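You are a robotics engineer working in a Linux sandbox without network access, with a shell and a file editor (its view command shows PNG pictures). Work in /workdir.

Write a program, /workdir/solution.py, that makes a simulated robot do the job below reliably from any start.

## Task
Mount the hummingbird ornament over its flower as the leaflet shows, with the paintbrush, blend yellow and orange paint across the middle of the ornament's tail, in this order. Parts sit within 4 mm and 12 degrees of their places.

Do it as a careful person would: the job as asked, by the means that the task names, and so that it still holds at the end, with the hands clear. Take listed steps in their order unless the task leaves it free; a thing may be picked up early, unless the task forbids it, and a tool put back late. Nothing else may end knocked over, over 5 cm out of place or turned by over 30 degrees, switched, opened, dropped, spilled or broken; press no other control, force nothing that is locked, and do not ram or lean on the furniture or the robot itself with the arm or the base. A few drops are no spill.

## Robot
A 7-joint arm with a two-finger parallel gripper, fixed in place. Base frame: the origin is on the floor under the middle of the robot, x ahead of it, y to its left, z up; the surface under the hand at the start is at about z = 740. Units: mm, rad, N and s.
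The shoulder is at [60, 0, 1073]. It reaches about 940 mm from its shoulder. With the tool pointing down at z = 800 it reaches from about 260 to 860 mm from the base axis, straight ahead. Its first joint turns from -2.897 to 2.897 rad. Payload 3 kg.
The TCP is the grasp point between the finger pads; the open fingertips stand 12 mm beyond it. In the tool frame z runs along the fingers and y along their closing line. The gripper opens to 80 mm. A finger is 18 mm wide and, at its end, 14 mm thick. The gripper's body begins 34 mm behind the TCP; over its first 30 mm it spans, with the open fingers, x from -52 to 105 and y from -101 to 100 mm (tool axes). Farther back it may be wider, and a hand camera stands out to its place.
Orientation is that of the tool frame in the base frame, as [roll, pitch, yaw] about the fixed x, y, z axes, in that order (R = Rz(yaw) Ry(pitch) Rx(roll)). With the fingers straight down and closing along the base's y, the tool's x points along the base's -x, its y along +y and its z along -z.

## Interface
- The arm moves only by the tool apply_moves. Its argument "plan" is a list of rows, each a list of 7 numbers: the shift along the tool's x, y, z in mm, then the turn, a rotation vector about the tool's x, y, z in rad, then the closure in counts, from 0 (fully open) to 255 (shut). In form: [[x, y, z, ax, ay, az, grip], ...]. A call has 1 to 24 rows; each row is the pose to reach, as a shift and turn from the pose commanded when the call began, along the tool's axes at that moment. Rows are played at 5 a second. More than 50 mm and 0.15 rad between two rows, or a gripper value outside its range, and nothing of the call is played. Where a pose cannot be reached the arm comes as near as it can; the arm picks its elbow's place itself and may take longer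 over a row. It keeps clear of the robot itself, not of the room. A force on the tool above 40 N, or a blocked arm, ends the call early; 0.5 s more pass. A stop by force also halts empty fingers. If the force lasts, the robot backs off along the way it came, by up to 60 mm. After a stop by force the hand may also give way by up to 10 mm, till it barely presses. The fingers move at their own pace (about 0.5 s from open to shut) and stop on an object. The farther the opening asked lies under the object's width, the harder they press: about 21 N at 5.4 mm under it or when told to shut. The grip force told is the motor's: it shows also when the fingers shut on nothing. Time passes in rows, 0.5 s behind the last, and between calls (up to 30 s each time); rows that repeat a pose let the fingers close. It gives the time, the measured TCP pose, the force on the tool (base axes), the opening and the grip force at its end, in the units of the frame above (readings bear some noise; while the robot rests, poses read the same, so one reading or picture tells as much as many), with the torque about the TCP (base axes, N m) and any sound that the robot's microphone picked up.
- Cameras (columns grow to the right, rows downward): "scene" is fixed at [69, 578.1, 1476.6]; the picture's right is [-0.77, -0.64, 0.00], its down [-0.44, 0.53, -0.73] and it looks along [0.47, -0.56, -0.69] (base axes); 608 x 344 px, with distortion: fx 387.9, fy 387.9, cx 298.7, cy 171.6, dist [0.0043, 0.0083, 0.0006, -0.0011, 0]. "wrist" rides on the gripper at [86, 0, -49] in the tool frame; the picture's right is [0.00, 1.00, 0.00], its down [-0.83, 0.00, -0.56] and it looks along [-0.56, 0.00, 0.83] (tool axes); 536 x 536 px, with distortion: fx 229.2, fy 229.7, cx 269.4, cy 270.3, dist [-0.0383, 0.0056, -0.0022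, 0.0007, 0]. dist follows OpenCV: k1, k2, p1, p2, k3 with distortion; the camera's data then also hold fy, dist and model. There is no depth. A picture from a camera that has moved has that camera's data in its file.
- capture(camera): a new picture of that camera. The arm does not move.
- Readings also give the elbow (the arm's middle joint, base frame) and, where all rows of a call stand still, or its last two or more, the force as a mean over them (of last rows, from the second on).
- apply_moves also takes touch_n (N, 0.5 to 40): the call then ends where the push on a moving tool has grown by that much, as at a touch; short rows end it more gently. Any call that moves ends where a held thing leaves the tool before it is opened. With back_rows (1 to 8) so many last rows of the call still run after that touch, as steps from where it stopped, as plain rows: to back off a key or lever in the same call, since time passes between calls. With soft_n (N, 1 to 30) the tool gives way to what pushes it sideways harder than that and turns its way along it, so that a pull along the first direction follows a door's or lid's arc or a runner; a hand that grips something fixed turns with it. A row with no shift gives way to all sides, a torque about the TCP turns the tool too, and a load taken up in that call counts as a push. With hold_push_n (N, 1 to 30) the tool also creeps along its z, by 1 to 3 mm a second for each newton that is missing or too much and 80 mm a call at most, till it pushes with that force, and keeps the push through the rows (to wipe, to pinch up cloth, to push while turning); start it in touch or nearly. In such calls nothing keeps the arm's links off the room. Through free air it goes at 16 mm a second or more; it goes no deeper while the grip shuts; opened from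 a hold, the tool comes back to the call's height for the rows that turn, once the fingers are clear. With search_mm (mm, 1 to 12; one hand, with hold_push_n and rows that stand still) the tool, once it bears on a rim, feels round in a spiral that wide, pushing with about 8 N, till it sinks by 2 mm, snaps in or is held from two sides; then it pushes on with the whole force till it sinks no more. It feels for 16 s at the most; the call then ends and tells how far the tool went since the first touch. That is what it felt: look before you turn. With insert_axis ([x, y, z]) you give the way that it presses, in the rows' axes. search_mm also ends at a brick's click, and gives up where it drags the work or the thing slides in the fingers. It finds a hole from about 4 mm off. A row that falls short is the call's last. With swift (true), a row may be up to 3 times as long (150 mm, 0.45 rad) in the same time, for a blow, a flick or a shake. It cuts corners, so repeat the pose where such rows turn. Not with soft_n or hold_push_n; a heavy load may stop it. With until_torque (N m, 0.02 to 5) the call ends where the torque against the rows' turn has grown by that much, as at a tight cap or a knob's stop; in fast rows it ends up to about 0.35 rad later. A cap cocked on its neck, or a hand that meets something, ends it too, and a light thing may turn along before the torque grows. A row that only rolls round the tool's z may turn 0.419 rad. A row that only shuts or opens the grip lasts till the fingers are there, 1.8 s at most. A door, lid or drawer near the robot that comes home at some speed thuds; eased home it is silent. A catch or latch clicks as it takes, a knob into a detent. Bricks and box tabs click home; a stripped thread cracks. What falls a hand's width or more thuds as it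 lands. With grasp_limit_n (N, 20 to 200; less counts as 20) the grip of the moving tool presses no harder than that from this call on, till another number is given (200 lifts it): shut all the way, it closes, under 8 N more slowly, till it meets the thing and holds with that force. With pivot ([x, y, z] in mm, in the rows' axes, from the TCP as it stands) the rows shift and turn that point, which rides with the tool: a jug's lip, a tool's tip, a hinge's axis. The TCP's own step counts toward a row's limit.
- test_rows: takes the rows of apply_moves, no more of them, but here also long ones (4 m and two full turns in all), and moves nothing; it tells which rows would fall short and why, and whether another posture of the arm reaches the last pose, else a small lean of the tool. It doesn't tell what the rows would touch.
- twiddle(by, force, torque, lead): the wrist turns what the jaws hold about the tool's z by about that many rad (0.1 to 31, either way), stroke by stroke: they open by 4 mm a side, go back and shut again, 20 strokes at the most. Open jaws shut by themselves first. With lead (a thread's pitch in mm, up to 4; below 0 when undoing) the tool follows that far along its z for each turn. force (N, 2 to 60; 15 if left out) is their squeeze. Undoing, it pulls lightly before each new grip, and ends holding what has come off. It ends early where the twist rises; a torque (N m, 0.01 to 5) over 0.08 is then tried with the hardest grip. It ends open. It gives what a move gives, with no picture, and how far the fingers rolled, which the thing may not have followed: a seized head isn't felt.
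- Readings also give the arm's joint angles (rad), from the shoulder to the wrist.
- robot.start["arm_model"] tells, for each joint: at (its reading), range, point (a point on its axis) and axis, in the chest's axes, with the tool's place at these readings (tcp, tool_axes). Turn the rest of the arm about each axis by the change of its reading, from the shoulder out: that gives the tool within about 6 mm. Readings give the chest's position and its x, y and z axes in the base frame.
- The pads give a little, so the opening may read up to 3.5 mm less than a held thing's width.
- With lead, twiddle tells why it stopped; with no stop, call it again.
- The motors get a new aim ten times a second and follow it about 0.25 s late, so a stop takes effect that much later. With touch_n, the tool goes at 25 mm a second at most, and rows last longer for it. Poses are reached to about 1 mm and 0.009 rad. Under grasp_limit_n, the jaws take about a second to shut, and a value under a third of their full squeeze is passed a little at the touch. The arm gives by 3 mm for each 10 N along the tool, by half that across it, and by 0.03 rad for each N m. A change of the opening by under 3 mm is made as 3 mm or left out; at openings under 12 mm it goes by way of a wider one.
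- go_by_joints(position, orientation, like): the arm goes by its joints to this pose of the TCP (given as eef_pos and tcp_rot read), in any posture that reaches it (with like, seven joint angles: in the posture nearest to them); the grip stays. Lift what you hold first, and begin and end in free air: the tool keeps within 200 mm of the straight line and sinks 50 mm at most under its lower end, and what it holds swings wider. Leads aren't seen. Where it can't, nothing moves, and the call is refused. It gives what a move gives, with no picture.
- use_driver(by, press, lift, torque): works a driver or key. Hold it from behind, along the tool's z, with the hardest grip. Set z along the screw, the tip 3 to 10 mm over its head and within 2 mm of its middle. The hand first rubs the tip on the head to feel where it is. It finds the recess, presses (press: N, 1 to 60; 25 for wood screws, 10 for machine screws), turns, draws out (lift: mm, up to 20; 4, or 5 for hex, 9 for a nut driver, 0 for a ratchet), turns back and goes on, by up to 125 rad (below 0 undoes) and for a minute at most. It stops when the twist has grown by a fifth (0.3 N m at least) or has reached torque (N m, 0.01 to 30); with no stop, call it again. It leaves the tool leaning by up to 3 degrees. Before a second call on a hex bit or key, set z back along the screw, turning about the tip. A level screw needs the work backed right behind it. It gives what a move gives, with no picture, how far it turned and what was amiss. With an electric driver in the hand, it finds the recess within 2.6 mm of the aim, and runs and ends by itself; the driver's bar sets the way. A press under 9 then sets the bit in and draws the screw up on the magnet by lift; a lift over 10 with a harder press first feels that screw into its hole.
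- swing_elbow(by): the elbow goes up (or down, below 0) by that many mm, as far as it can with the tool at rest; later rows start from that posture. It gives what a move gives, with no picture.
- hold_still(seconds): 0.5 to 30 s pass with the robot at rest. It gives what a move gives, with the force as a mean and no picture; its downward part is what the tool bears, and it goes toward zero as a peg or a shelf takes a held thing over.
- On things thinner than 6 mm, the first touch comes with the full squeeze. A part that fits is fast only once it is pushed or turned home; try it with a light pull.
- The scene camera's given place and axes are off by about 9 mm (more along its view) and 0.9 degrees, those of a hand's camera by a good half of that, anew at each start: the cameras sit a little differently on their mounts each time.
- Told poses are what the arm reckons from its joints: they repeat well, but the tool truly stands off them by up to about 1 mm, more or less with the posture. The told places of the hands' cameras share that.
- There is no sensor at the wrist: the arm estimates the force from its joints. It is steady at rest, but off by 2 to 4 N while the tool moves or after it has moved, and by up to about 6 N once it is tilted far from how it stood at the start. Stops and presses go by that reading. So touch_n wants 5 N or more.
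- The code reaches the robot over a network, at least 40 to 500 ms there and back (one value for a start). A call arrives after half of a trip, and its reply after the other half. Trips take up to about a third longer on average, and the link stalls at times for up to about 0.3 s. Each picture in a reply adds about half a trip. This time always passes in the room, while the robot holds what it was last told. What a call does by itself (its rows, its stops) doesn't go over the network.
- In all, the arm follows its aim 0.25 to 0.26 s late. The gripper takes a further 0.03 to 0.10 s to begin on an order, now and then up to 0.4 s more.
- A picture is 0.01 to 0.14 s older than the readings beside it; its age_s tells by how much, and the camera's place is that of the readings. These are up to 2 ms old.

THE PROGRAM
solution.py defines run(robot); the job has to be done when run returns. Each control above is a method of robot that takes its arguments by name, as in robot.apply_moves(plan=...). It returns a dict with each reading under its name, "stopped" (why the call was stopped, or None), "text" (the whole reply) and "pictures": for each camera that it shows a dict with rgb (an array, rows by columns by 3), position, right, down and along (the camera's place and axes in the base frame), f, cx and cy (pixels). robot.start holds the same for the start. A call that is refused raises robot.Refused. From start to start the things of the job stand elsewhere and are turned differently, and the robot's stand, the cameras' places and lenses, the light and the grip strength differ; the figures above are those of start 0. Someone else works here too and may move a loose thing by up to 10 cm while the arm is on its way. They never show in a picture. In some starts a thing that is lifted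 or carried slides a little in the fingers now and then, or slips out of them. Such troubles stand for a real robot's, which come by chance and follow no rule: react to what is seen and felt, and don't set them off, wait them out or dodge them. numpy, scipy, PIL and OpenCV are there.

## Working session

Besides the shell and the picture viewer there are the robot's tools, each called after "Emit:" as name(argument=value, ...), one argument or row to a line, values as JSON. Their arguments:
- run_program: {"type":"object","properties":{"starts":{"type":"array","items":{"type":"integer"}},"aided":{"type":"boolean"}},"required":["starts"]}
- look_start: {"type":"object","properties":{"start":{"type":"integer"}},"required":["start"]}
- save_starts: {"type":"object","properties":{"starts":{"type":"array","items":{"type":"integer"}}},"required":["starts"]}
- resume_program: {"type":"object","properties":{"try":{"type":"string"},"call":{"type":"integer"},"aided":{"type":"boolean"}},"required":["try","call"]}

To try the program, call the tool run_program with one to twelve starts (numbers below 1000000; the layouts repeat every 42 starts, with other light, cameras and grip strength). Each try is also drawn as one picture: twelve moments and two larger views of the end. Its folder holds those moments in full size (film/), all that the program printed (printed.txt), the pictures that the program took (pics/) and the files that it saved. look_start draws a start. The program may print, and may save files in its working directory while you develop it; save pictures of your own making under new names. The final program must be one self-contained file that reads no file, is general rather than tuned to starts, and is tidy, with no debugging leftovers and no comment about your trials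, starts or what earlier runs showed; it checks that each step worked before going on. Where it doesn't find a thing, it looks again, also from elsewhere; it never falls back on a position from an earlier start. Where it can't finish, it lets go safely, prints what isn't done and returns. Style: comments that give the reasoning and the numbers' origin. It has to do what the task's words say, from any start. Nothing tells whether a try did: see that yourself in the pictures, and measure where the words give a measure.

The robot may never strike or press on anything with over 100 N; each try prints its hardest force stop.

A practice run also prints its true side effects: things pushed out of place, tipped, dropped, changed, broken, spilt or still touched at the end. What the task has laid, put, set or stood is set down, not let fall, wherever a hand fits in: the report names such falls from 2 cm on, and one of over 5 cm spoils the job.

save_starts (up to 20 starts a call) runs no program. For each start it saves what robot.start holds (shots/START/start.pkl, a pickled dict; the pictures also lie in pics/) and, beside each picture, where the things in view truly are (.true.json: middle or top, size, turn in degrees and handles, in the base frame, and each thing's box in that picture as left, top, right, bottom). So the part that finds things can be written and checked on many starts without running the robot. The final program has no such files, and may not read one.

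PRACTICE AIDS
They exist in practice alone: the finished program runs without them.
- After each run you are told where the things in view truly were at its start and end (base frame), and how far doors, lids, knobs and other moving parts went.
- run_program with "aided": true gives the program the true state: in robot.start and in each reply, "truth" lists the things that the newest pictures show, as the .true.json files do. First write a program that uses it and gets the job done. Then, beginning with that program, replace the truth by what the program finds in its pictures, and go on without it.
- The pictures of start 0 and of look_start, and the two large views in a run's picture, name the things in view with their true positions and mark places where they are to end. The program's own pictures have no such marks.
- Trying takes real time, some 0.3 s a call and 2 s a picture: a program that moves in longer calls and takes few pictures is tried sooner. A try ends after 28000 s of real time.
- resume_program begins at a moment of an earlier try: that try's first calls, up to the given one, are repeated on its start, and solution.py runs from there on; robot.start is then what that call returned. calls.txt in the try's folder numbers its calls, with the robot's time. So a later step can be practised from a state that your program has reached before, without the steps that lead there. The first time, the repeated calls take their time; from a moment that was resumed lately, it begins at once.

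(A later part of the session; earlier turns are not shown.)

```bash
cd /workdir && cat src/55_held.py src/60_arm.py src/70_scene.py
```

```text
# ---------------------------------------------------------------------------------------------
# What the fingers hold. The pads fix all but three freedoms: a part may slide along them (the
# tool's x and z) and pivot between them (about its y).
# ---------------------------------------------------------------------------------------------

STILL = np.array([0.7, 0.3, 0.7, 0.012, 0.02, 0.012])
SLID = np.array([2.5, 0.3, 2.5, 0.012, 0.15, 0.012])
WOBBLED = np.array([2.5, 1.0, 2.5, 0.07, 0.15, 0.07])
SLIDE_COST = 4.5      # a slide has to explain this many more points of the silhouette


class HeldPart:
    """Finds the held part's pose in one picture. grip is its last known pose in the tool frame;
    behind lists the things (shape, pose) whose colours must not be taken for its own."""

    least_quality = 0.45

    def __init__(self, view, shape, grip, behind):
        self.view, self.shape, self.before = view, shape, view.tool @ grip
        local = apply(grip, shape.cloud) * (1, 0, 1)
        pinched = local[(np.abs(local - 2 * Z) < 10).all(1)]
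        self.pads = view.tool @ pose(pinched.mean(0) if len(pinched) else 2 * Z)
        # Wings and petals are no flat plates, so these also settle out of the pads' plane.
        self.slid = WOBBLED if shape in (BIRD, FLOWER) else SLID
        self.hue = np.max([colour_map(view, name) for name, _, weight in shape.patches if weight > 0.25], 0)
        self.only_own = self.hue * view.unhidden()
        # Faces in the hand's shadow may be too dark to show their colour.
        self.own = np.maximum(self.hue, colour_map(view, "shade"))
        for other, T in behind:
            if other is not PLINTH and apply(inverse(view.camera @ shift(z=20)) @ T, other.corners)[:, 2].min() > 0:
                self.only_own[cv2.dilate(view.silhouette(other.pieces, T), np.ones((5, 5), np.uint8)) > 0] = 0

    def misses(self, T, shifts):
        """For copies of a pose moved by the shifts: how much of the silhouette is not borne out.

        It wants a step in the picture, with the part's colour on its inside only. The three
        freedoms move it up and down the picture, so its level stretches count most."""
        view = self.view
        points, normals, _ = contour(view, self.shape.pieces, T)
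        marks, mark_normals = marks_in_view(view, self.shape, T)
        outer = np.arange(len(points) + len(marks)) < len(points)
        points, normals = np.vstack([points, marks]), np.vstack([normals, mark_normals])
        pixels = view.project(apply(T, points) + np.reshape(shifts, (-1, 1, 3)))
        step = sample(view.image, pixels + 1.5 * normals) - sample(view.image, pixels - 1.5 * normals)
        miss = np.where(outer, 0.6, 0.3) * np.maximum(0, 1 - np.linalg.norm(step, axis=-1) / 20) - 0.15
        if self.shape is not BIRD:
            miss += outer * (1 - sample(self.own, pixels - 2.5 * normals)
                             + 0.6 * sample(self.only_own, pixels + 2.5 * normals))
        return (miss * sample(view.unhidden(), pixels)) @ (0.1 + normals[:, 1] ** 2)

    def slides(self, T):
        """The shifts to be tried, in the pads' frame."""
        focus = self.shape.marks[1].mean(0) if self.shape is BRUSH else self.shape.middle
        sight = unit((self.view.camera[:3, 3] - apply(T, focus)) @ self.pads[:3, :3] * (1, 0, 1))
        # Across the line of sight a mm is 2 px; along it the picture changes little.
        return grid(np.arange(-10, 10.1, 0.8), np.arange(-6, 6.1, 3), 0)[:, :2] @ [np.cross(Y, sight), sight]

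    def guesses(self, T, count=4):
        """The likeliest slides and pivots, from a grid over all three."""
        local, shifts = inverse(self.pads) @ T, self.slides(T)
        lever = np.linalg.norm(apply(local, self.shape.corners)[:, [0, 2]], axis=1).max()
        angles = np.linspace(-0.5, 0.5, 2 * int(lever / 3) + 1)
        changes = np.vstack([np.c_[shifts, np.tile(angle * Y, (len(shifts), 1))] for angle in angles])
        costs = ((changes / self.slid) ** 2).sum(1) + np.concatenate(
            [self.misses(self.pads @ turn(angle * Y) @ local, shifts @ self.pads[:3, :3].T) for angle in angles])
        best = []
        for _ in range(count):
            best.append(changes[costs.argmin()])
            costs[(np.abs(changes - best[-1]) < (3, 1, 3, 1, 0.06, 1)).all(1)] = math.inf
        return best

    def fit(self, height=None):
        """The part's pose in the tool frame, and the fit's quality. height is that of the part's
        origin, if a touch has told it."""
        view, shape, T = self.view, self.shape, self.before
        still = STILL * (3 if shape is BIRD else 1)
        options = []
        for start in [None, np.zeros(6)] + self.guesses(T):
            spread = still if start is None else self.slid
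            found, support = fit([view], shape, T, spread, self.pads, (), (4, 3, 2, 2), start, height)
            change = inverse(self.pads) @ found @ inverse(T) @ self.pads
            oddness = np.sum((np.r_[change[:3, 3], rotvec(change)] / spread) ** 2) + (0 if start is None else SLIDE_COST)
            options.append((self.misses(found, (0, 0, 0))[0] + oddness, found, support))
        _, found, support = min(options, key=lambda option: option[0])
        points = apply(found, shape.patches[0][1])
        points = points[in_sight(view, points)]
        share = sample(self.own, view.project(points)).mean() if len(points) > 2 else support
        return inverse(view.tool) @ found, (support + share) / 2


class HeldRod(HeldPart):
    """Post and stem may slide far along their length, and only their ends tell by how much."""

    least_quality = 0.7

    def __init__(self, view, shape, grip, behind):
        super().__init__(view, shape, grip, behind)
        self.pads = frame(self.pads[:3, 3], self.before[:3, 2], view.tool[:3, 1])
        self.slid = SLID * (0.8, 1, 3, 1, 1, 1)

    def slides(self, T):
        return grid(np.arange(-4, 4.1, 2), 0, np.arange(-27, 27.1, 0.6))

    def misses(self, T, shifts):
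        """The side that faces the camera has to show the rod's colour from end to end, without a step.
        An end's own face may not, since at a grazing angle it mirrors the room. That colour beyond
        an end only counts if it is not also beside it, as with wooden furniture."""
        view, (half, _, length) = self.view, self.shape.corners.max(0)
        T = frame(T[:3, 3], T[:3, 2], view.tool[:3, 1])
        eye = apply(inverse(T), view.camera[:3, 3])
        front, across = math.copysign(half, eye[0]), np.linspace(-0.5, 0.5, 3) * half

        def seen(image, points):
            pixels = view.project(apply(T, points) + np.reshape(shifts, (-1, 1, 3)))
            return sample(image, pixels), sample(view.unhidden(), pixels)

        def share(image, x, heights):
            return np.multiply(*seen(image, grid(x, across, heights))).mean(-1)

        def step(points, way):
            (a, shown), (b, _) = seen(view.image, points + way), seen(view.image, points - way)
            return np.mean(np.log1p(np.linalg.norm(a - b, axis=-1) / 5) * shown, axis=-1)

        miss = 15 * share(1 - self.hue, front, np.linspace(5, length - 5, 16))
        miss -= 3 * sum(step(grid(front, y, np.linspace(5, length - 5, 12)), 0.6 * Y) for y in (-half, half))
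        for end, out in [(0, -1), (length, 1)]:
            facing = out * unit(eye - end * Z)[2]
            outer = -front if facing > 0 else front     # the edge on the silhouette
            within, beyond = end - out * np.linspace(0.8, 4, 4), end + out * np.linspace(0.8, 4, 4)
            beside = seen(self.hue, grid(outer, (-half - 2, half + 2), beyond))[0].mean(-1)
            miss += 12 * share(1 - self.hue, front, within)
            miss += 12 * share(self.only_own, outer, beyond) * (1 - 0.8 * beside)
            miss += 12 * above(facing, 0.4, 0.05) * share(1 - self.own, np.linspace(-0.7, 0.7, 4) * half, end)
            miss -= sum(2 * step(grid(x, across, end), 0.6 * Z) for x in (front, outer))
            colours, shown = seen(view.image, grid(front, 0, end - out * np.arange(2.5, 17, 1.2)))
            steps = np.linalg.norm(np.diff(colours, axis=1), axis=-1) * shown[:, 1:] * shown[:, :-1]
            miss += 3.5 * np.log1p(steps.max(1) / 5)
        return miss


class HeldBrush(HeldPart):
    def misses(self, T, shifts):
        """The brush runs straight up the picture, so only what changes along it tells its pose:
        its colours, and the steps at both ends of ferrule and bristles."""
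        view = self.view

        def seen(image, points):
            return sample(image, view.project(apply(T, points) + np.reshape(shifts, (-1, 1, 3))))

        def share(colour, low, high, z):
            return seen(colour_map(view, colour), grid(np.linspace(low, high, 8), 0, z)).mean(-1)

        miss = (12 * (2 - share("blue", 33, 39.5, 4.2) - share("warm", 41, 47, 4.2))
                + 6 * (share("warm", 90, 96, 0) - share("warm", 83, 89, 0))
                + 6 * (share("blue", -104, -92, 0) - share("blue", -86, -74, 0)))
        for mark in self.shape.marks:
            step = (seen(view.image, mark + 0.6 * X) - seen(view.image, mark - 0.6 * X)).mean(1)
            miss -= 3 * np.log1p(np.linalg.norm(step, axis=-1) / 5)
        return miss


# ---------------------------------------------------------------------------------------------
# The arm
# ---------------------------------------------------------------------------------------------

class Arm:
    """Moves are given as poses in the base frame and sent as rows from the measured pose."""

    def __init__(self, robot):
        self.robot = robot
        self.reading = robot.start
        self.closure = 0
        self.mount_samples = []
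        self.mount = Mount(inverse(self.pose) @ told_camera(robot.start["pictures"]["wrist"]))

    @property
    def pose(self):
        return pose(self.reading["eef_pos"], Rotation.from_euler("xyz", self.reading["tcp_rot"]).as_matrix())

    @property
    def gap(self):
        return float(self.reading["finger_gap"])

    @property
    def force(self):
        return np.array(self.reading["contact_force"], float)

    def play(self, poses, origin=None, **options):
        """Plays the poses, one a row. False if a touch, a force or the arm's reach ended it.

        origin is the present pose where a picture has told it better than the readings do."""
        for first in range(0, len(poses), 24):
            here = inverse(self.pose if origin is None else origin if first == 0 else poses[first - 1])
            rows = [[*map(float, (here @ T)[:3, 3]), *map(float, rotvec(here @ T)), self.closure]
                    for T in poses[first:first + 24]]
            self.reading = self.robot.apply_moves(plan=rows, **options)
            if self.reading["stopped"] or "out of reach" in self.reading["text"]:
                return False
        return True

    def slide(self, goal, step=20.0, origin=None, **options):
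        return self.play(line(self.pose if origin is None else origin, goal, step), origin, **options)

    def set_gap(self, gap, **options):
        self.closure = int(round(255 * (1 - min(max(gap, 0), 80) / 80)))
        self.play([self.pose], **options)

    def wait(self):
        self.reading = self.robot.hold_still(seconds=1.0)

    def go(self, goal, room):
        route = find_route(self.pose, goal, room)
        if route is None:
            raise Setback("no free way for the arm")
        if not self.play(route):
            raise Setback("the arm was stopped on its way")
        self.keep_elbow_up(room)

    def keep_elbow_up(self, room):
        """The arm's own choice of elbow drifts; bring it back to the posture planned with."""
        found = posture(self.pose)
        if found is not None and np.linalg.norm(found[1] - self.reading["elbow"]) > 70 and room(self.pose) > 15:
            try:
                self.reading = self.robot.go_by_joints(
                    position=self.reading["eef_pos"], orientation=self.reading["tcp_rot"],
                    like=found[0].tolist())
            except self.robot.Refused:
                pass

    def look(self):
        picture = self.robot.capture(camera="wrist")["pictures"]["wrist"]
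        if not self.mount.calibrated:
            # eef_pos is noisy by some tenths of a mm, so the told mount is averaged.
            self.mount_samples.append(inverse(self.pose) @ told_camera(picture))
            samples = np.array(self.mount_samples)
            self.mount.told = pose(samples[:, :3, 3].mean(0),
                                   Rotation.from_matrix(samples[:, :3, :3]).mean().as_matrix())
        return View(picture, self.mount, self.gap)

    def aimed_at(self, target, distance, azimuth, tilt):
        """The tool pose whose camera sees the target along a line tilted towards the azimuth."""
        T = turn(azimuth * Z) @ turn((math.acos(self.mount.told[2, 2]) - tilt) * Y) @ DOWN
        T[:3, 3] = np.asarray(target) - apply(T @ self.mount.told, (0, 0, distance))
        return T


# ---------------------------------------------------------------------------------------------
# Where things are
# ---------------------------------------------------------------------------------------------

# In the order in which they are looked for: what is found no longer misleads the later ones.
SHAPES = {"leaflet": LEAFLET, "plinth": PLINTH, "block": BLOCK, "post": POST, "stem": STEM,
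          "dish": DISH, "rest": REST, "brush": BRUSH, "flower": FLOWER, "lower leaf": LEAF,
          "upper leaf": LEAF, "bird": BIRD}
ALWAYS_FLAT = ("leaflet", "plinth", "block", "dish", "rest")
GOOD = 0.62         # quality: true poses reach 0.7 to 1, false ones stay under 0.55


def upright(T):
    return T[2, 2] > math.cos(6 * DEG)


class Scene:
    def __init__(self, fixed_camera):
        self.poses = {}
        self.mounted = []       # the parts that ride on the plinth
        self.table = None
        self.fixtures = balls((*fixed_camera, 70))

    def known(self, *but):
        return [(SHAPES[name], T) for name, T in self.poses.items() if name not in but]

    def cloud(self, *but):
        return np.vstack([self.fixtures] + [apply(T, shape.cloud) for shape, T in self.known(*but)])

    def middle(self, name):
        return apply(self.poses[name], SHAPES[name].middle)

    def note(self, name, T):
        if name == "brush":
            # It is round, so the roll about its length is chosen with its y level.
            T = rolled(T, np.cross(Z, T[:3, 0]))
        if name == "plinth" and self.mounted:
            # With its holes filled it looks the same both ways round; nobody turns it that far.
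            if T[:3, 0] @ self.poses[name][:3, 0] < 0:
                T = T @ turn(math.pi * Z)
            for part in self.mounted:
                self.poses[part] = T @ inverse(self.poses[name]) @ self.poses[part]
        self.poses[name] = T

    def on_table(self, points, margin=10):
        return (points[:, :2] @ self.table.equations[:, :2].T + self.table.equations[:, 2]).max(1) < -margin

    def ground(self, place):
        """The height of what a thing at this place would lie on."""
        tops = [T[2, 3] + SHAPES[name].corners[:, 2].max() for name, T in self.poses.items()
                if name in ("plinth", "block")
                and (np.abs(apply(inverse(T), place))[:2] < SHAPES[name].corners.max(0)[:2]).all()]
        return max(tops, default=TABLE)

    def seek(self, name, views, centre=SHOULDER, reach=1150):
        """Searches the views for a thing within reach of a centre; returns pose and quality."""
        shape, evidence = SHAPES[name], Evidence(views, self.known(name))
        height = TABLE + (60 if name == "leaflet" else min(shape.middle[2], 15) + 3)
        places = blobs(evidence, shape, centre, reach, height, self.on_table, 6 if name == "leaflet" else 4)
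        # Height and tilt only show in several views of a calibrated camera.
        solid = len(views) > 1 and views[0].mount.calibrated
        if name == "brush":
            # It lies on the table, or up to 9 mm higher and 7 degrees askew on dish or rest.
            found = search(evidence, shape, places, shift(z=TABLE + 9), FLAT + 0.3 * solid * (FREE - FLAT))
            if solid and found[1] < 0.75:       # once it has fallen, it may lean on anything
                return max(found, search(evidence, shape, places, shift(z=TABLE + 20)), key=lambda option: option[1])
            return found
        found = [search(evidence, shape, places, self.poses.get(name, shift(z=TABLE)), FLAT)]
        places = [place + (self.ground(place) - TABLE) * Z for place in places[:2]]
        if solid and name not in ALWAYS_FLAT:
            found += [search(evidence, shape, [place], shift(z=place[2] - height) @ rest, FLAT)
                      for place in places for rest in rests_of(shape)]
        T, quality = max(found, key=lambda option: option[1])
        # The bird rests on whichever tips meet the table, and a fallen part may lean on something.
        if (name == "bird" and len(views) > 1) or (solid and name not in ALWAYS_FLAT and quality < 0.82):
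            other, other_quality = search(evidence, shape, places)
            if other_quality > quality + 0.04:
                T, quality = other, other_quality
        # It may even have been caught by the parts on the plinth.
        if solid and name not in ALWAYS_FLAT and quality < 0.75 and self.mounted:
            places = [place for z in (45, 75, 105)
                      for place in blobs(evidence, shape, self.middle("plinth"), 100, TABLE + z, self.on_table, 1)]
            other, other_quality = search(evidence, shape, places)
            if other_quality > quality + 0.04:
                T, quality = other, other_quality
        return T, quality

    def chart(self, views):
        """Finds all things in the overview pictures, well enough to keep clear of them."""
        self.table = table_outline(Evidence(views))
        self.poses = {}
        for name in SHAPES:
            if name in self.poses:
                continue
            T, quality = self.seek(name, views)
            # Until the camera is calibrated, the edges of several views do not quite meet.
            if quality > GOOD - 0.15:
                self.note(name, T)
                if name == "block":
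                    self.stock_block(Evidence(views))

    def stock_block(self, evidence):
        """The block is the same both ways round, but for the post and the stem in it."""
        slots = {"post": POST_IN_BLOCK, "stem": STEM_IN_BLOCK}
        ways = [self.poses["block"] @ turn(angle * Z) for angle in (0, math.pi)]
        T = max(ways, key=lambda T: sum(evidence.agreement(SHAPES[n], T @ slots[n]) for n in slots))
        self.poses["block"] = T
        for name, slot in slots.items():
            if evidence.agreement(SHAPES[name], T @ slot) > 0.15:
                self.poses[name] = T @ slot

    def add_wall(self):
        """Takes the table's edge behind the leaflet for a wall."""
        back = self.poses["leaflet"][:3, 1]
        corners = cv2.boxPoints(cv2.minAreaRect(self.table.points[self.table.vertices].astype(np.float32)))
        k = np.argmax((corners + np.roll(corners, -1, 0)) @ back[:2])
        edge = np.linspace(corners[k], corners[(k + 1) % 4], 70)
        wall = [np.c_[edge, np.full(len(edge), z)] for z in np.arange(TABLE, 1300, 25)]
        self.fixtures = np.vstack([self.fixtures] + wall)

    def watch(self, view, hiding=()):
        """Follows things that someone has moved: those that this view shows to be gone."""
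        evidence = Evidence([view])
        for name, T in list(self.poses.items()):
            shape = SHAPES[name]
            points = apply(T, shape.patches[0][1])
            if name in self.mounted + ["leaflet"] or np.linalg.norm(points[0] - view.camera[:3, 3]) > 450:
                continue
            visible = in_sight(view, points, self.known(name) + list(hiding))
            if visible.mean() > 0.6 and evidence.at(shape.colour, points[visible]).mean() < 0.5:
                found, quality = self.seek(name, [view], self.middle(name), 130)
                # One view tells no height, so a small shift is better left to a closer look.
                if quality > GOOD + 0.1 and np.linalg.norm(apply(found, shape.middle) - self.middle(name)) > 18:
                    self.note(name, found)
```

```bash
cd /workdir && cat src/72_grasps.py; sed -n 1,200p src/75_job.py
```

```text
# ---------------------------------------------------------------------------------------------
# How each part may be held, and where it goes
# ---------------------------------------------------------------------------------------------

# tool: the tool's pose in the part's frame, once the fingers are shut.
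Grasp = collections.namedtuple("Grasp", "tool width opening cost skew", defaults=[0.0])
MOVING_ONLY = 3.0   # grasps of this cost are not firm enough for mounting
APPROACH = 45.0     # the hand comes in, and leaves, along its fingers over this length
EMPTY = 1.2         # the opening reads less than this on nothing; a wing is 3 mm thick
GRIP_FORCE = 25.0   # more than the jaws give; asking for a limit makes them close gently


def entry(grasp):
    """The tool's pose in the part's frame before the fingers shut."""
    return grasp.tool @ shift(z=3) @ turn(grasp.skew * X) @ shift(z=-3)


def grasps_at(shape, centre, closing, width, cost=0.0, depths=(0, 4), depth_cost=0.04):
    """All ways to pinch a shape at one spot: from all round the closing line, with the camera
    on either side, and with the spot some depths out from the TCP towards the fingertips."""
    found = []
    opening = max(width + 12, 18)
    fingers = finger_boxes(opening) + finger_boxes(width + 6)
    start = np.cross(closing, X if abs(unit(closing)[0]) < 0.7 else Y)
    for side, roll, depth in itertools.product((1, -1), range(0, 360, 10), depths):
        tool = frame(centre, start, side * np.asarray(closing)) @ turn(roll * DEG * Y) @ shift(z=-depth)
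        points = apply(inverse(tool), shape.cloud)
        if (box_distance(HAND_BOXES, points) > 3 and box_distance(fingers, points) > 0.5
                and all(box_distance(fingers[:4], points + back * Z) > 1 for back in (12, 24, 36))):
            found.append(Grasp(tool, width, opening, cost + depth_cost * (depth - depths[0])))
    return found


def bird_grasps():
    """Best is a wing near its root, where it is broad and a push on the peg has little lever, and
    so that no finger hides the peg from the camera. Head, tail and peg serve to move the bird,
    where it lies so that no wing can be had."""
    def normal(plate):
        return np.linalg.svd(plate - plate.mean(0))[2][2]

    tail = np.array(TAIL)[:, :3]
    found = (grasps_at(BIRD, (20, 0, 31), Y, 19, MOVING_ONLY, (3, 6))
             + grasps_at(BIRD, tail.mean(0), normal(tail), 3, MOVING_ONLY, (2, 7))
             + grasps_at(BIRD, tail.mean(0), Y, 21, MOVING_ONLY + 0.5, (2, 7))
             + [g for d in (X, Y) for g in grasps_at(BIRD, 7 * Z, d, 5, MOVING_ONLY, (4, 8))])
    for wing, out in itertools.product(np.array([RIGHT_WING, LEFT_WING])[..., :3], (0.35, 0.55)):
        spot = (1 - out) * wing[[1, 6]].mean(0) + out * wing[[3, 4, 5]].mean(0)
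        for grasp in grasps_at(BIRD, spot, normal(wing), 3, (out - 0.35) / 2, (0, 4, 9)):
            sight = np.linspace(HAND_CAMERA, inverse(grasp.tool)[:3, 3], 50)
            found.append(grasp._replace(cost=grasp.cost + (box_distance(finger_boxes(3), sight) < 2)))
    return found


def brush_grasps():
    """For painting it is held near its middle, with the bristles in the camera's view. Only the
    handle's line of contact with the pads keeps it from pivoting, so that should be long.
    Leaning away from the camera, it needs less tilt of the hand, and has room to pivot."""
    found, along = [], np.linspace(-15, 15, 61)[:, None] * X
    for x, lean, depth, side in itertools.product((10, 22, -2, -14, 34, 46, -30, -46, -62, -76),
                                                  (0, 10, 20, 30, -15, -30), range(3, 13), (math.pi, 0)):
        tool = shift(x) @ turn((math.pi - lean * DEG) * Y) @ turn(side * Z) @ shift(z=-depth)
        contact = apply(inverse(tool), along + x * X)
        length = 0.5 * np.sum((np.abs(contact[:, 0]) < 9) & (contact[:, 2] < 11))
        firm = side and lean >= 0 and -14 <= x <= 22
        if length > 8 and (firm or (depth in (4, 7, 9, 10) and lean % 15 == 0)):
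            width = np.interp(x, (-89, 10, 52), (5, 10, 8.4))
            cost = abs(x - 10) / 80 + (19 - length) / 20 + 0.04 * depth + abs(lean - 25) / 35
            found += [Grasp(turn(roll * DEG * X) @ tool, width, width + 9, cost + abs(roll) / 25 + MOVING_ONLY * (not firm))
                      for roll in (0, -12, 12)]
    return found


@functools.cache
def grasps_of(shape):
    """Post and stem are held as low as leaves their top in the camera's view. The greater depths
    are for parts that lie on the table. The widths are the openings read when holding each part."""
    level = [np.array([math.cos(a), math.sin(a), 0]) for a in np.arange(8) * math.pi / 8]
    if shape is POST:
        return [g for d in (X, Y) for z, cost in [(68, 0), (78, 0.2)]
                for g in grasps_at(shape, z * Z, d, 14, cost, (0, 7, 10, 13))]
    if shape is STEM:
        return [g for d in (X, Y) for z, cost in [(46, 0), (56, 0.2), (22, 0), (12, 0.2)]
                for g in grasps_at(shape, z * Z, d, 8, cost, (0, 9.5, 13, 17))]
    if shape is LEAF:
        # Along the leaf, one finger stands over the blade, which then cannot droop. A leaf on its
        # edge is taken by the faces with the hole.
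        return (grasps_at(shape, 8 * Z, Y, 16, 0.1, (5.5, 7.5, 9.5, 12), 0.15)
                + grasps_at(shape, 9 * Z, X, 16, 0, (8, 9.5, 11), 0.15)
                + grasps_at(shape, 5 * Z, Y, 16, MOVING_ONLY, (7, 10, 13))
                + grasps_at(shape, 6.5 * Z, Z, 13, MOVING_ONLY, (7, 10, 13)))
    if shape is FLOWER:
        return ([g for d in level[1::2] for g in grasps_at(shape, 27 * Z, d, 42, 0, (0, 3, 6))]
                + [g for d in level for g in grasps_at(shape, 6 * Z, d, 20, 0.5, (6, 9))])
    return bird_grasps() if shape is BIRD else brush_grasps()


@functools.cache
def makeshift_grasps_of(shape):
    """Grasps for tight places: on the flower's rim wherever its petals point, and on wing or tail
    coming in askew, so that the closing fingers turn the bird straight."""
    if shape is FLOWER:
        return [g for a in np.arange(0, 180, 7.5) * DEG
                for g in grasps_at(shape, 27 * Z, (math.cos(a), math.sin(a), 0), 44, MOVING_ONLY, (3, 9))]
    found = []
    for grasp, angle in itertools.product(grasps_of(shape), (-24, -12, 12, 24)):
        if grasp.width == 3:
            skewed = grasp._replace(opening=24, cost=MOVING_ONLY + grasp.cost + abs(angle) / 20, skew=angle * DEG)
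            points = apply(inverse(entry(skewed)), shape.cloud)
            if all(box_distance(HAND_BOXES + finger_boxes(24), points + back * Z) > 1 for back in (0, 15, 30)):
                found.append(skewed)
    return found


def fits_over_table(T, grasp):
    return T[2, 2] < 0.1 and height_of(HAND_BOXES, T) > 4 and height_of(finger_boxes(grasp.opening), T) > 0.7


def pose_cost(T, grasp, points, margin=2.0):
    """The cost of gripping or letting go at this tool pose; inf if the hand cannot."""
    if not fits_over_table(T, grasp) or posture(shift(z=60) @ T) is None:
        return math.inf
    least, worst = math.inf, 0.0
    for back in (0, 15, 30, APPROACH):
        there = T @ shift(z=-back)
        room = clearance(there, grasp.opening, points, table_under_fingers=False)
        if room < margin + 2 * (back == APPROACH):
            return math.inf
        least, worst = min(least, room), max(worst, strain(there))
    return worst + 0.5 * angle_between(T[:3, 2], -Z) ** 2 + 0.06 * max(0.0, 7 - least)


# holder: what it goes into or onto. place: its seat in the holder's frame, as the leaflet shows.
# travel: how far it slides from the first contact to the seat. turns: what leaves it the same.
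Seat = collections.namedtuple("Seat", "holder place travel turns")
HOLE_DEPTH, FLOWER_SOCKET, POST_SOCKET = 16.0, 12.0, 17.5
QUARTERS = [turn(k * 90 * DEG * Z) for k in range(4)]
SEATS = {
    "post": Seat("plinth", shift(*POST_HOLE, PLINTH_TOP - HOLE_DEPTH), HOLE_DEPTH, QUARTERS),
    "stem": Seat("plinth", shift(*STEM_HOLE, PLINTH_TOP - HOLE_DEPTH), HOLE_DEPTH,
                 QUARTERS + [T @ end_over_end(STEM_LENGTH) for T in QUARTERS]),
    "lower leaf": Seat("stem", shift(z=HOLE_DEPTH), STEM_LENGTH - HOLE_DEPTH, [np.eye(4)]),
    "upper leaf": Seat("stem", shift(z=HOLE_DEPTH + LEAF_HEIGHT) @ turn(-90 * DEG * Z),
                       STEM_LENGTH - HOLE_DEPTH - LEAF_HEIGHT, [np.eye(4)]),
    "flower": Seat("stem", shift(z=STEM_LENGTH - FLOWER_SOCKET), FLOWER_SOCKET,
                   [turn(k * 45 * DEG * Z) for k in range(8)]),
    "bird": Seat("post", shift(z=POST_LENGTH - POST_SOCKET), POST_SOCKET, [np.eye(4)]),
}


# ---------------------------------------------------------------------------------------------
# Looking for things
# ---------------------------------------------------------------------------------------------

class Finder:
    def __init__(self, robot):
        self.arm = Arm(robot)
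        fixed = told_camera(robot.start["pictures"]["scene"])
        self.scene = Scene(fixed[:3, 3])
        # The hand may start beside the table, but the fixed camera is aimed at the work.
        self.work_azimuth = heading(apply(fixed, (TABLE - fixed[2, 3]) / fixed[2, 2] * Z) - SHOULDER)
        self.survey_offsets = itertools.cycle(np.array([0, 10, -5, 5, -10]) * DEG)
        self.held = self.grasp = self.grip = None       # grip: the held thing's pose in the tool frame
        self.lost_at = {}
        self.searches, self.moves = collections.Counter(), collections.Counter()

    def room(self):
        points, gap = self.scene.cloud(), self.arm.gap
        load = (SHAPES[self.held], self.grip) if self.held else None
        return lambda T: clearance(T, gap, points, load)

    def go(self, T):
        self.arm.go(T, self.room())

    def load(self, view):
        return [(SHAPES[self.held], view.tool @ self.grip)] if self.held else []

    def look(self):
        view = self.arm.look()
        if view.mount.calibrated:
            self.scene.watch(view, self.load(view))
        return view

    def look_aside(self, view):
        """Blanks the held thing out of a view that is to be searched for others."""
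        for shape, T in self.load(view):
            view.unhidden()[cv2.dilate(view.silhouette(shape.pieces, T), np.ones((9, 9), np.uint8)) > 0] = 0
        return view

    def look_at(self, target, distance=170, tilt=10, side=0, drawback=lambda eye: 0.0):
        """A picture from as near to the given distance and angles (degrees) as the arm gets.
        drawback gives a further cost for the camera's place."""
        outward, options = heading(target - SHOULDER), []
        for a, t, extra in itertools.product(range(-180, 180, 15), range(0, 80, 10), (0, 40, 90, 160)):
            T = self.arm.aimed_at(target, distance + extra, outward + a * DEG, t * DEG)
            options.append((abs(wrap((a - side) * DEG)) + abs(t - tilt) / 40 + extra / 80 + strain(T)
                            + drawback((T @ self.arm.mount.told)[:3, 3]), T))
        room = self.room()
        for _, T in sorted(options, key=lambda option: option[0]):
            if strain(T) < 10 and room(T) > 22 and find_route(self.arm.pose, T, room):
                self.go(T)
                return self.look_aside(self.look())
        raise Setback("no place to look from")

    def overview(self):
        """Pictures of the whole table from high above all things, each time from other places."""
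        offset = next(self.survey_offsets)
        azimuth = self.work_azimuth + offset
        first = apply(shift(SHOULDER[0], 0, TABLE) @ turn(azimuth * Z), 470 * X)
        self.go(self.arm.aimed_at(first, 480, azimuth, 10 * DEG))
        views, visited = [self.look_aside(self.arm.look())], [first]
        while True:
            targets = [target for target in survey_targets(Evidence(views), offset)
                       if np.linalg.norm(visited - target[0], axis=1).min() > 60]
            if not targets:
                return views
            place, azimuth, tilt = min(targets, key=lambda t: np.linalg.norm(t[0] - visited[-1]))
            visited.append(place)
            T = self.arm.aimed_at(place, 420, azimuth, tilt)
            if self.room()(T) > 30:
                self.go(T)
                views.append(self.look_aside(self.arm.look()))

    def get_bearings(self):
        """Charts the table, calibrates the hand camera on the plinth, and charts it again."""
        scene, views = self.scene, self.overview()
        scene.chart(views)
        for name in ("leaflet", "plinth"):
            if name not in scene.poses:
                raise Setback(f"the {name} is not to be seen")
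        scene.add_wall()
        close = [self.look_at(scene.middle("plinth") + 10 * Z, *angles) for angles in [
            (220, 20, -60), (150, 10, -90), (150, 45, 0), (150, 10, 90), (160, 40, 60)]]
        T = scene.poses["plinth"]
        wide = [view for view in views
                if sample(view.unhidden(), view.project(apply(T, PLINTH.corners))).min() > 0.9]
        error, T, support = calibrate(wide + close, PLINTH, T)
        if support < 0.7:
            raise Setback("the hand camera could not be calibrated")
        self.arm.mount.error, self.arm.mount.calibrated = error, True
        leaflet = scene.poses["leaflet"]
        scene.chart(views + close)
        scene.poses.setdefault("leaflet", leaflet)
        scene.note("plinth", T)

    def find(self, name):
        """Gets a thing's pose from close pictures: at its last place, then all over the table."""
        near = self.scene.middle(name) if name in self.scene.poses else self.lost_at.pop(name, None)
        for _ in range(3):
            if near is not None and self.find_near(name, near):
                return
            T, quality = self.scene.seek(name, self.overview())
            near = apply(T, SHAPES[name].middle) if quality > GOOD - 0.15 else None
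        raise Setback(f"the {name} is not to be found")

    def find_near(self, name, near):
        """Height and tilt have to be triangulated, so up to three pictures are taken from well
        apart. A repeated search looks from other sides."""
        scene, shape, views, length = self.scene, SHAPES[name], [], np.zeros(3)
        offset = (0, 25, -25, 50, -50)[self.searches[name] % 5]
        self.searches[name] += 1

        def too_close(eye):
            """From 1 where the eye adds nothing, to 0 where it adds 35 degrees of parallax."""
            sights = np.array([view.camera[:3, 3] for view in views] + [eye]) - near
            sights -= np.outer(sights @ length, length)
            return max(0.0, 1 - max(angle_between(sights[-1], sight) for sight in sights) / (35 * DEG))

        for tilt, side in [(15, 0), (40, 60), (40, -60)]:
            views.append(self.look_at(near, 175, tilt, side + offset, lambda eye: 5 * too_close(eye)))
            T, quality = self.refit(name, views)
            # A leaf on its back looks much like one the right way up, so both are tried.
            if quality < 0.8 or shape is LEAF:
                T, quality = max((T, quality), scene.seek(name, views, near, 200), key=lambda option: option[1])
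            if quality > GOOD:
                near = apply(T, shape.middle)
                length = T[:3, 0] * (shape is BRUSH)    # a step along the brush shows nothing new
                measured = name in ALWAYS_FLAT or too_close(views[-1].camera[:3, 3]) < 0.3
                if len(views) == 3 or (quality > 0.8 and measured):
                    scene.note(name, T)
                    if shape is POST:
                        self.orient_post(views)
                    return True
        return False

    def orient_post(self, views):
        """The post's outline is the same both ways round. So one of its ends is looked at: the
        socket in its top is darker than the wood round it by a factor of 1.8 or more."""
        T = self.scene.poses["post"]
        ends = sorted([T, T @ end_over_end(POST_LENGTH)], key=lambda E: E[:3, 2] @ (unit(T[:3, 3] - SHOULDER) - Z))
        for k in range(5):
            for view, (E, other) in itertools.product(views, (ends, ends[::-1])):
                inside = apply(E, border(1.5, 1.5, POST_LENGTH))
                around = apply(E, border(4.8, 4.8, POST_LENGTH))
                if (unit(view.camera[:3, 3] - inside[0]) @ E[:3, 2] > 0.55
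                        and in_sight(view, inside, self.scene.known("post")).all()):
                    hole, wood = (sample(chroma(view)[2].copy(), view.project(p)) for p in (inside, around))
                    has_socket = np.median(wood) - np.percentile(hole, 20) > math.log(1.4)
                    self.scene.poses["post"] = E if has_socket else other
                    return
            E = ends[k % 2]
            side = wrap(heading(-E[:3, 2]) - heading(E[:3, 3] - SHOULDER)) / DEG
            tilt = min(angle_between(E[:3, 2], Z) / DEG, 55 + 5 * k)
            views = [self.look_at(apply(E, POST_LENGTH * Z), 150, tilt, side)]
        raise Setback("the ends of the post cannot be seen")

    def refit(self, name, views):
        """Refines a known pose; one view cannot tell height and tilt, so it leaves them. So do
        several if the thing stands upright, unless they show that it is otherwise."""
        T = self.scene.poses.get(name)
        if T is None:
            return None, 0.0
        evidence = Evidence(views, self.scene.known(name))
        slid = settle(evidence, SHAPES[name], T, FLAT, views)
        if len(views) == 1 or name in ALWAYS_FLAT:
            return slid
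        free = settle(evidence, SHAPES[name], T, FREE, views)
        stands = name not in ("bird", "brush") and upright(T) and slid[1] > free[1] - 0.04
        return slid if stands else free


# ---------------------------------------------------------------------------------------------
# Taking and putting down. A use is a function that gives the cost of a grasp for the step that
# follows the taking; inf where that grasp will not do.
# ---------------------------------------------------------------------------------------------

class Handler(Finder):
    def fetch(self, name, use):
        """Takes a thing in a way that suits the use. Where it lies so that no such grasp is to be
        had, it is first put down nearer, or nearer to upright."""
        for _ in range(5):
            self.find(name)
            options = self.grasp_options(name)
            best, choice = 10, None
            for cost, grasp in options:
                if cost < best and (total := cost + use(grasp)) < best:
                    best, choice = total, grasp
            if choice is not None:
                return self.take(name, choice)
            if options:
                self.move(name, options, use)
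            else:
                self.make_room(name)
        raise Setback(f"the {name} cannot be held as it has to be")

    def grasp_options(self, name, *ignored):
        """The grasps that can be had of a thing as it lies, (cost, grasp), the cheapest first."""
        T, shape, points = self.scene.poses[name], SHAPES[name], self.scene.cloud(name, *ignored)
```

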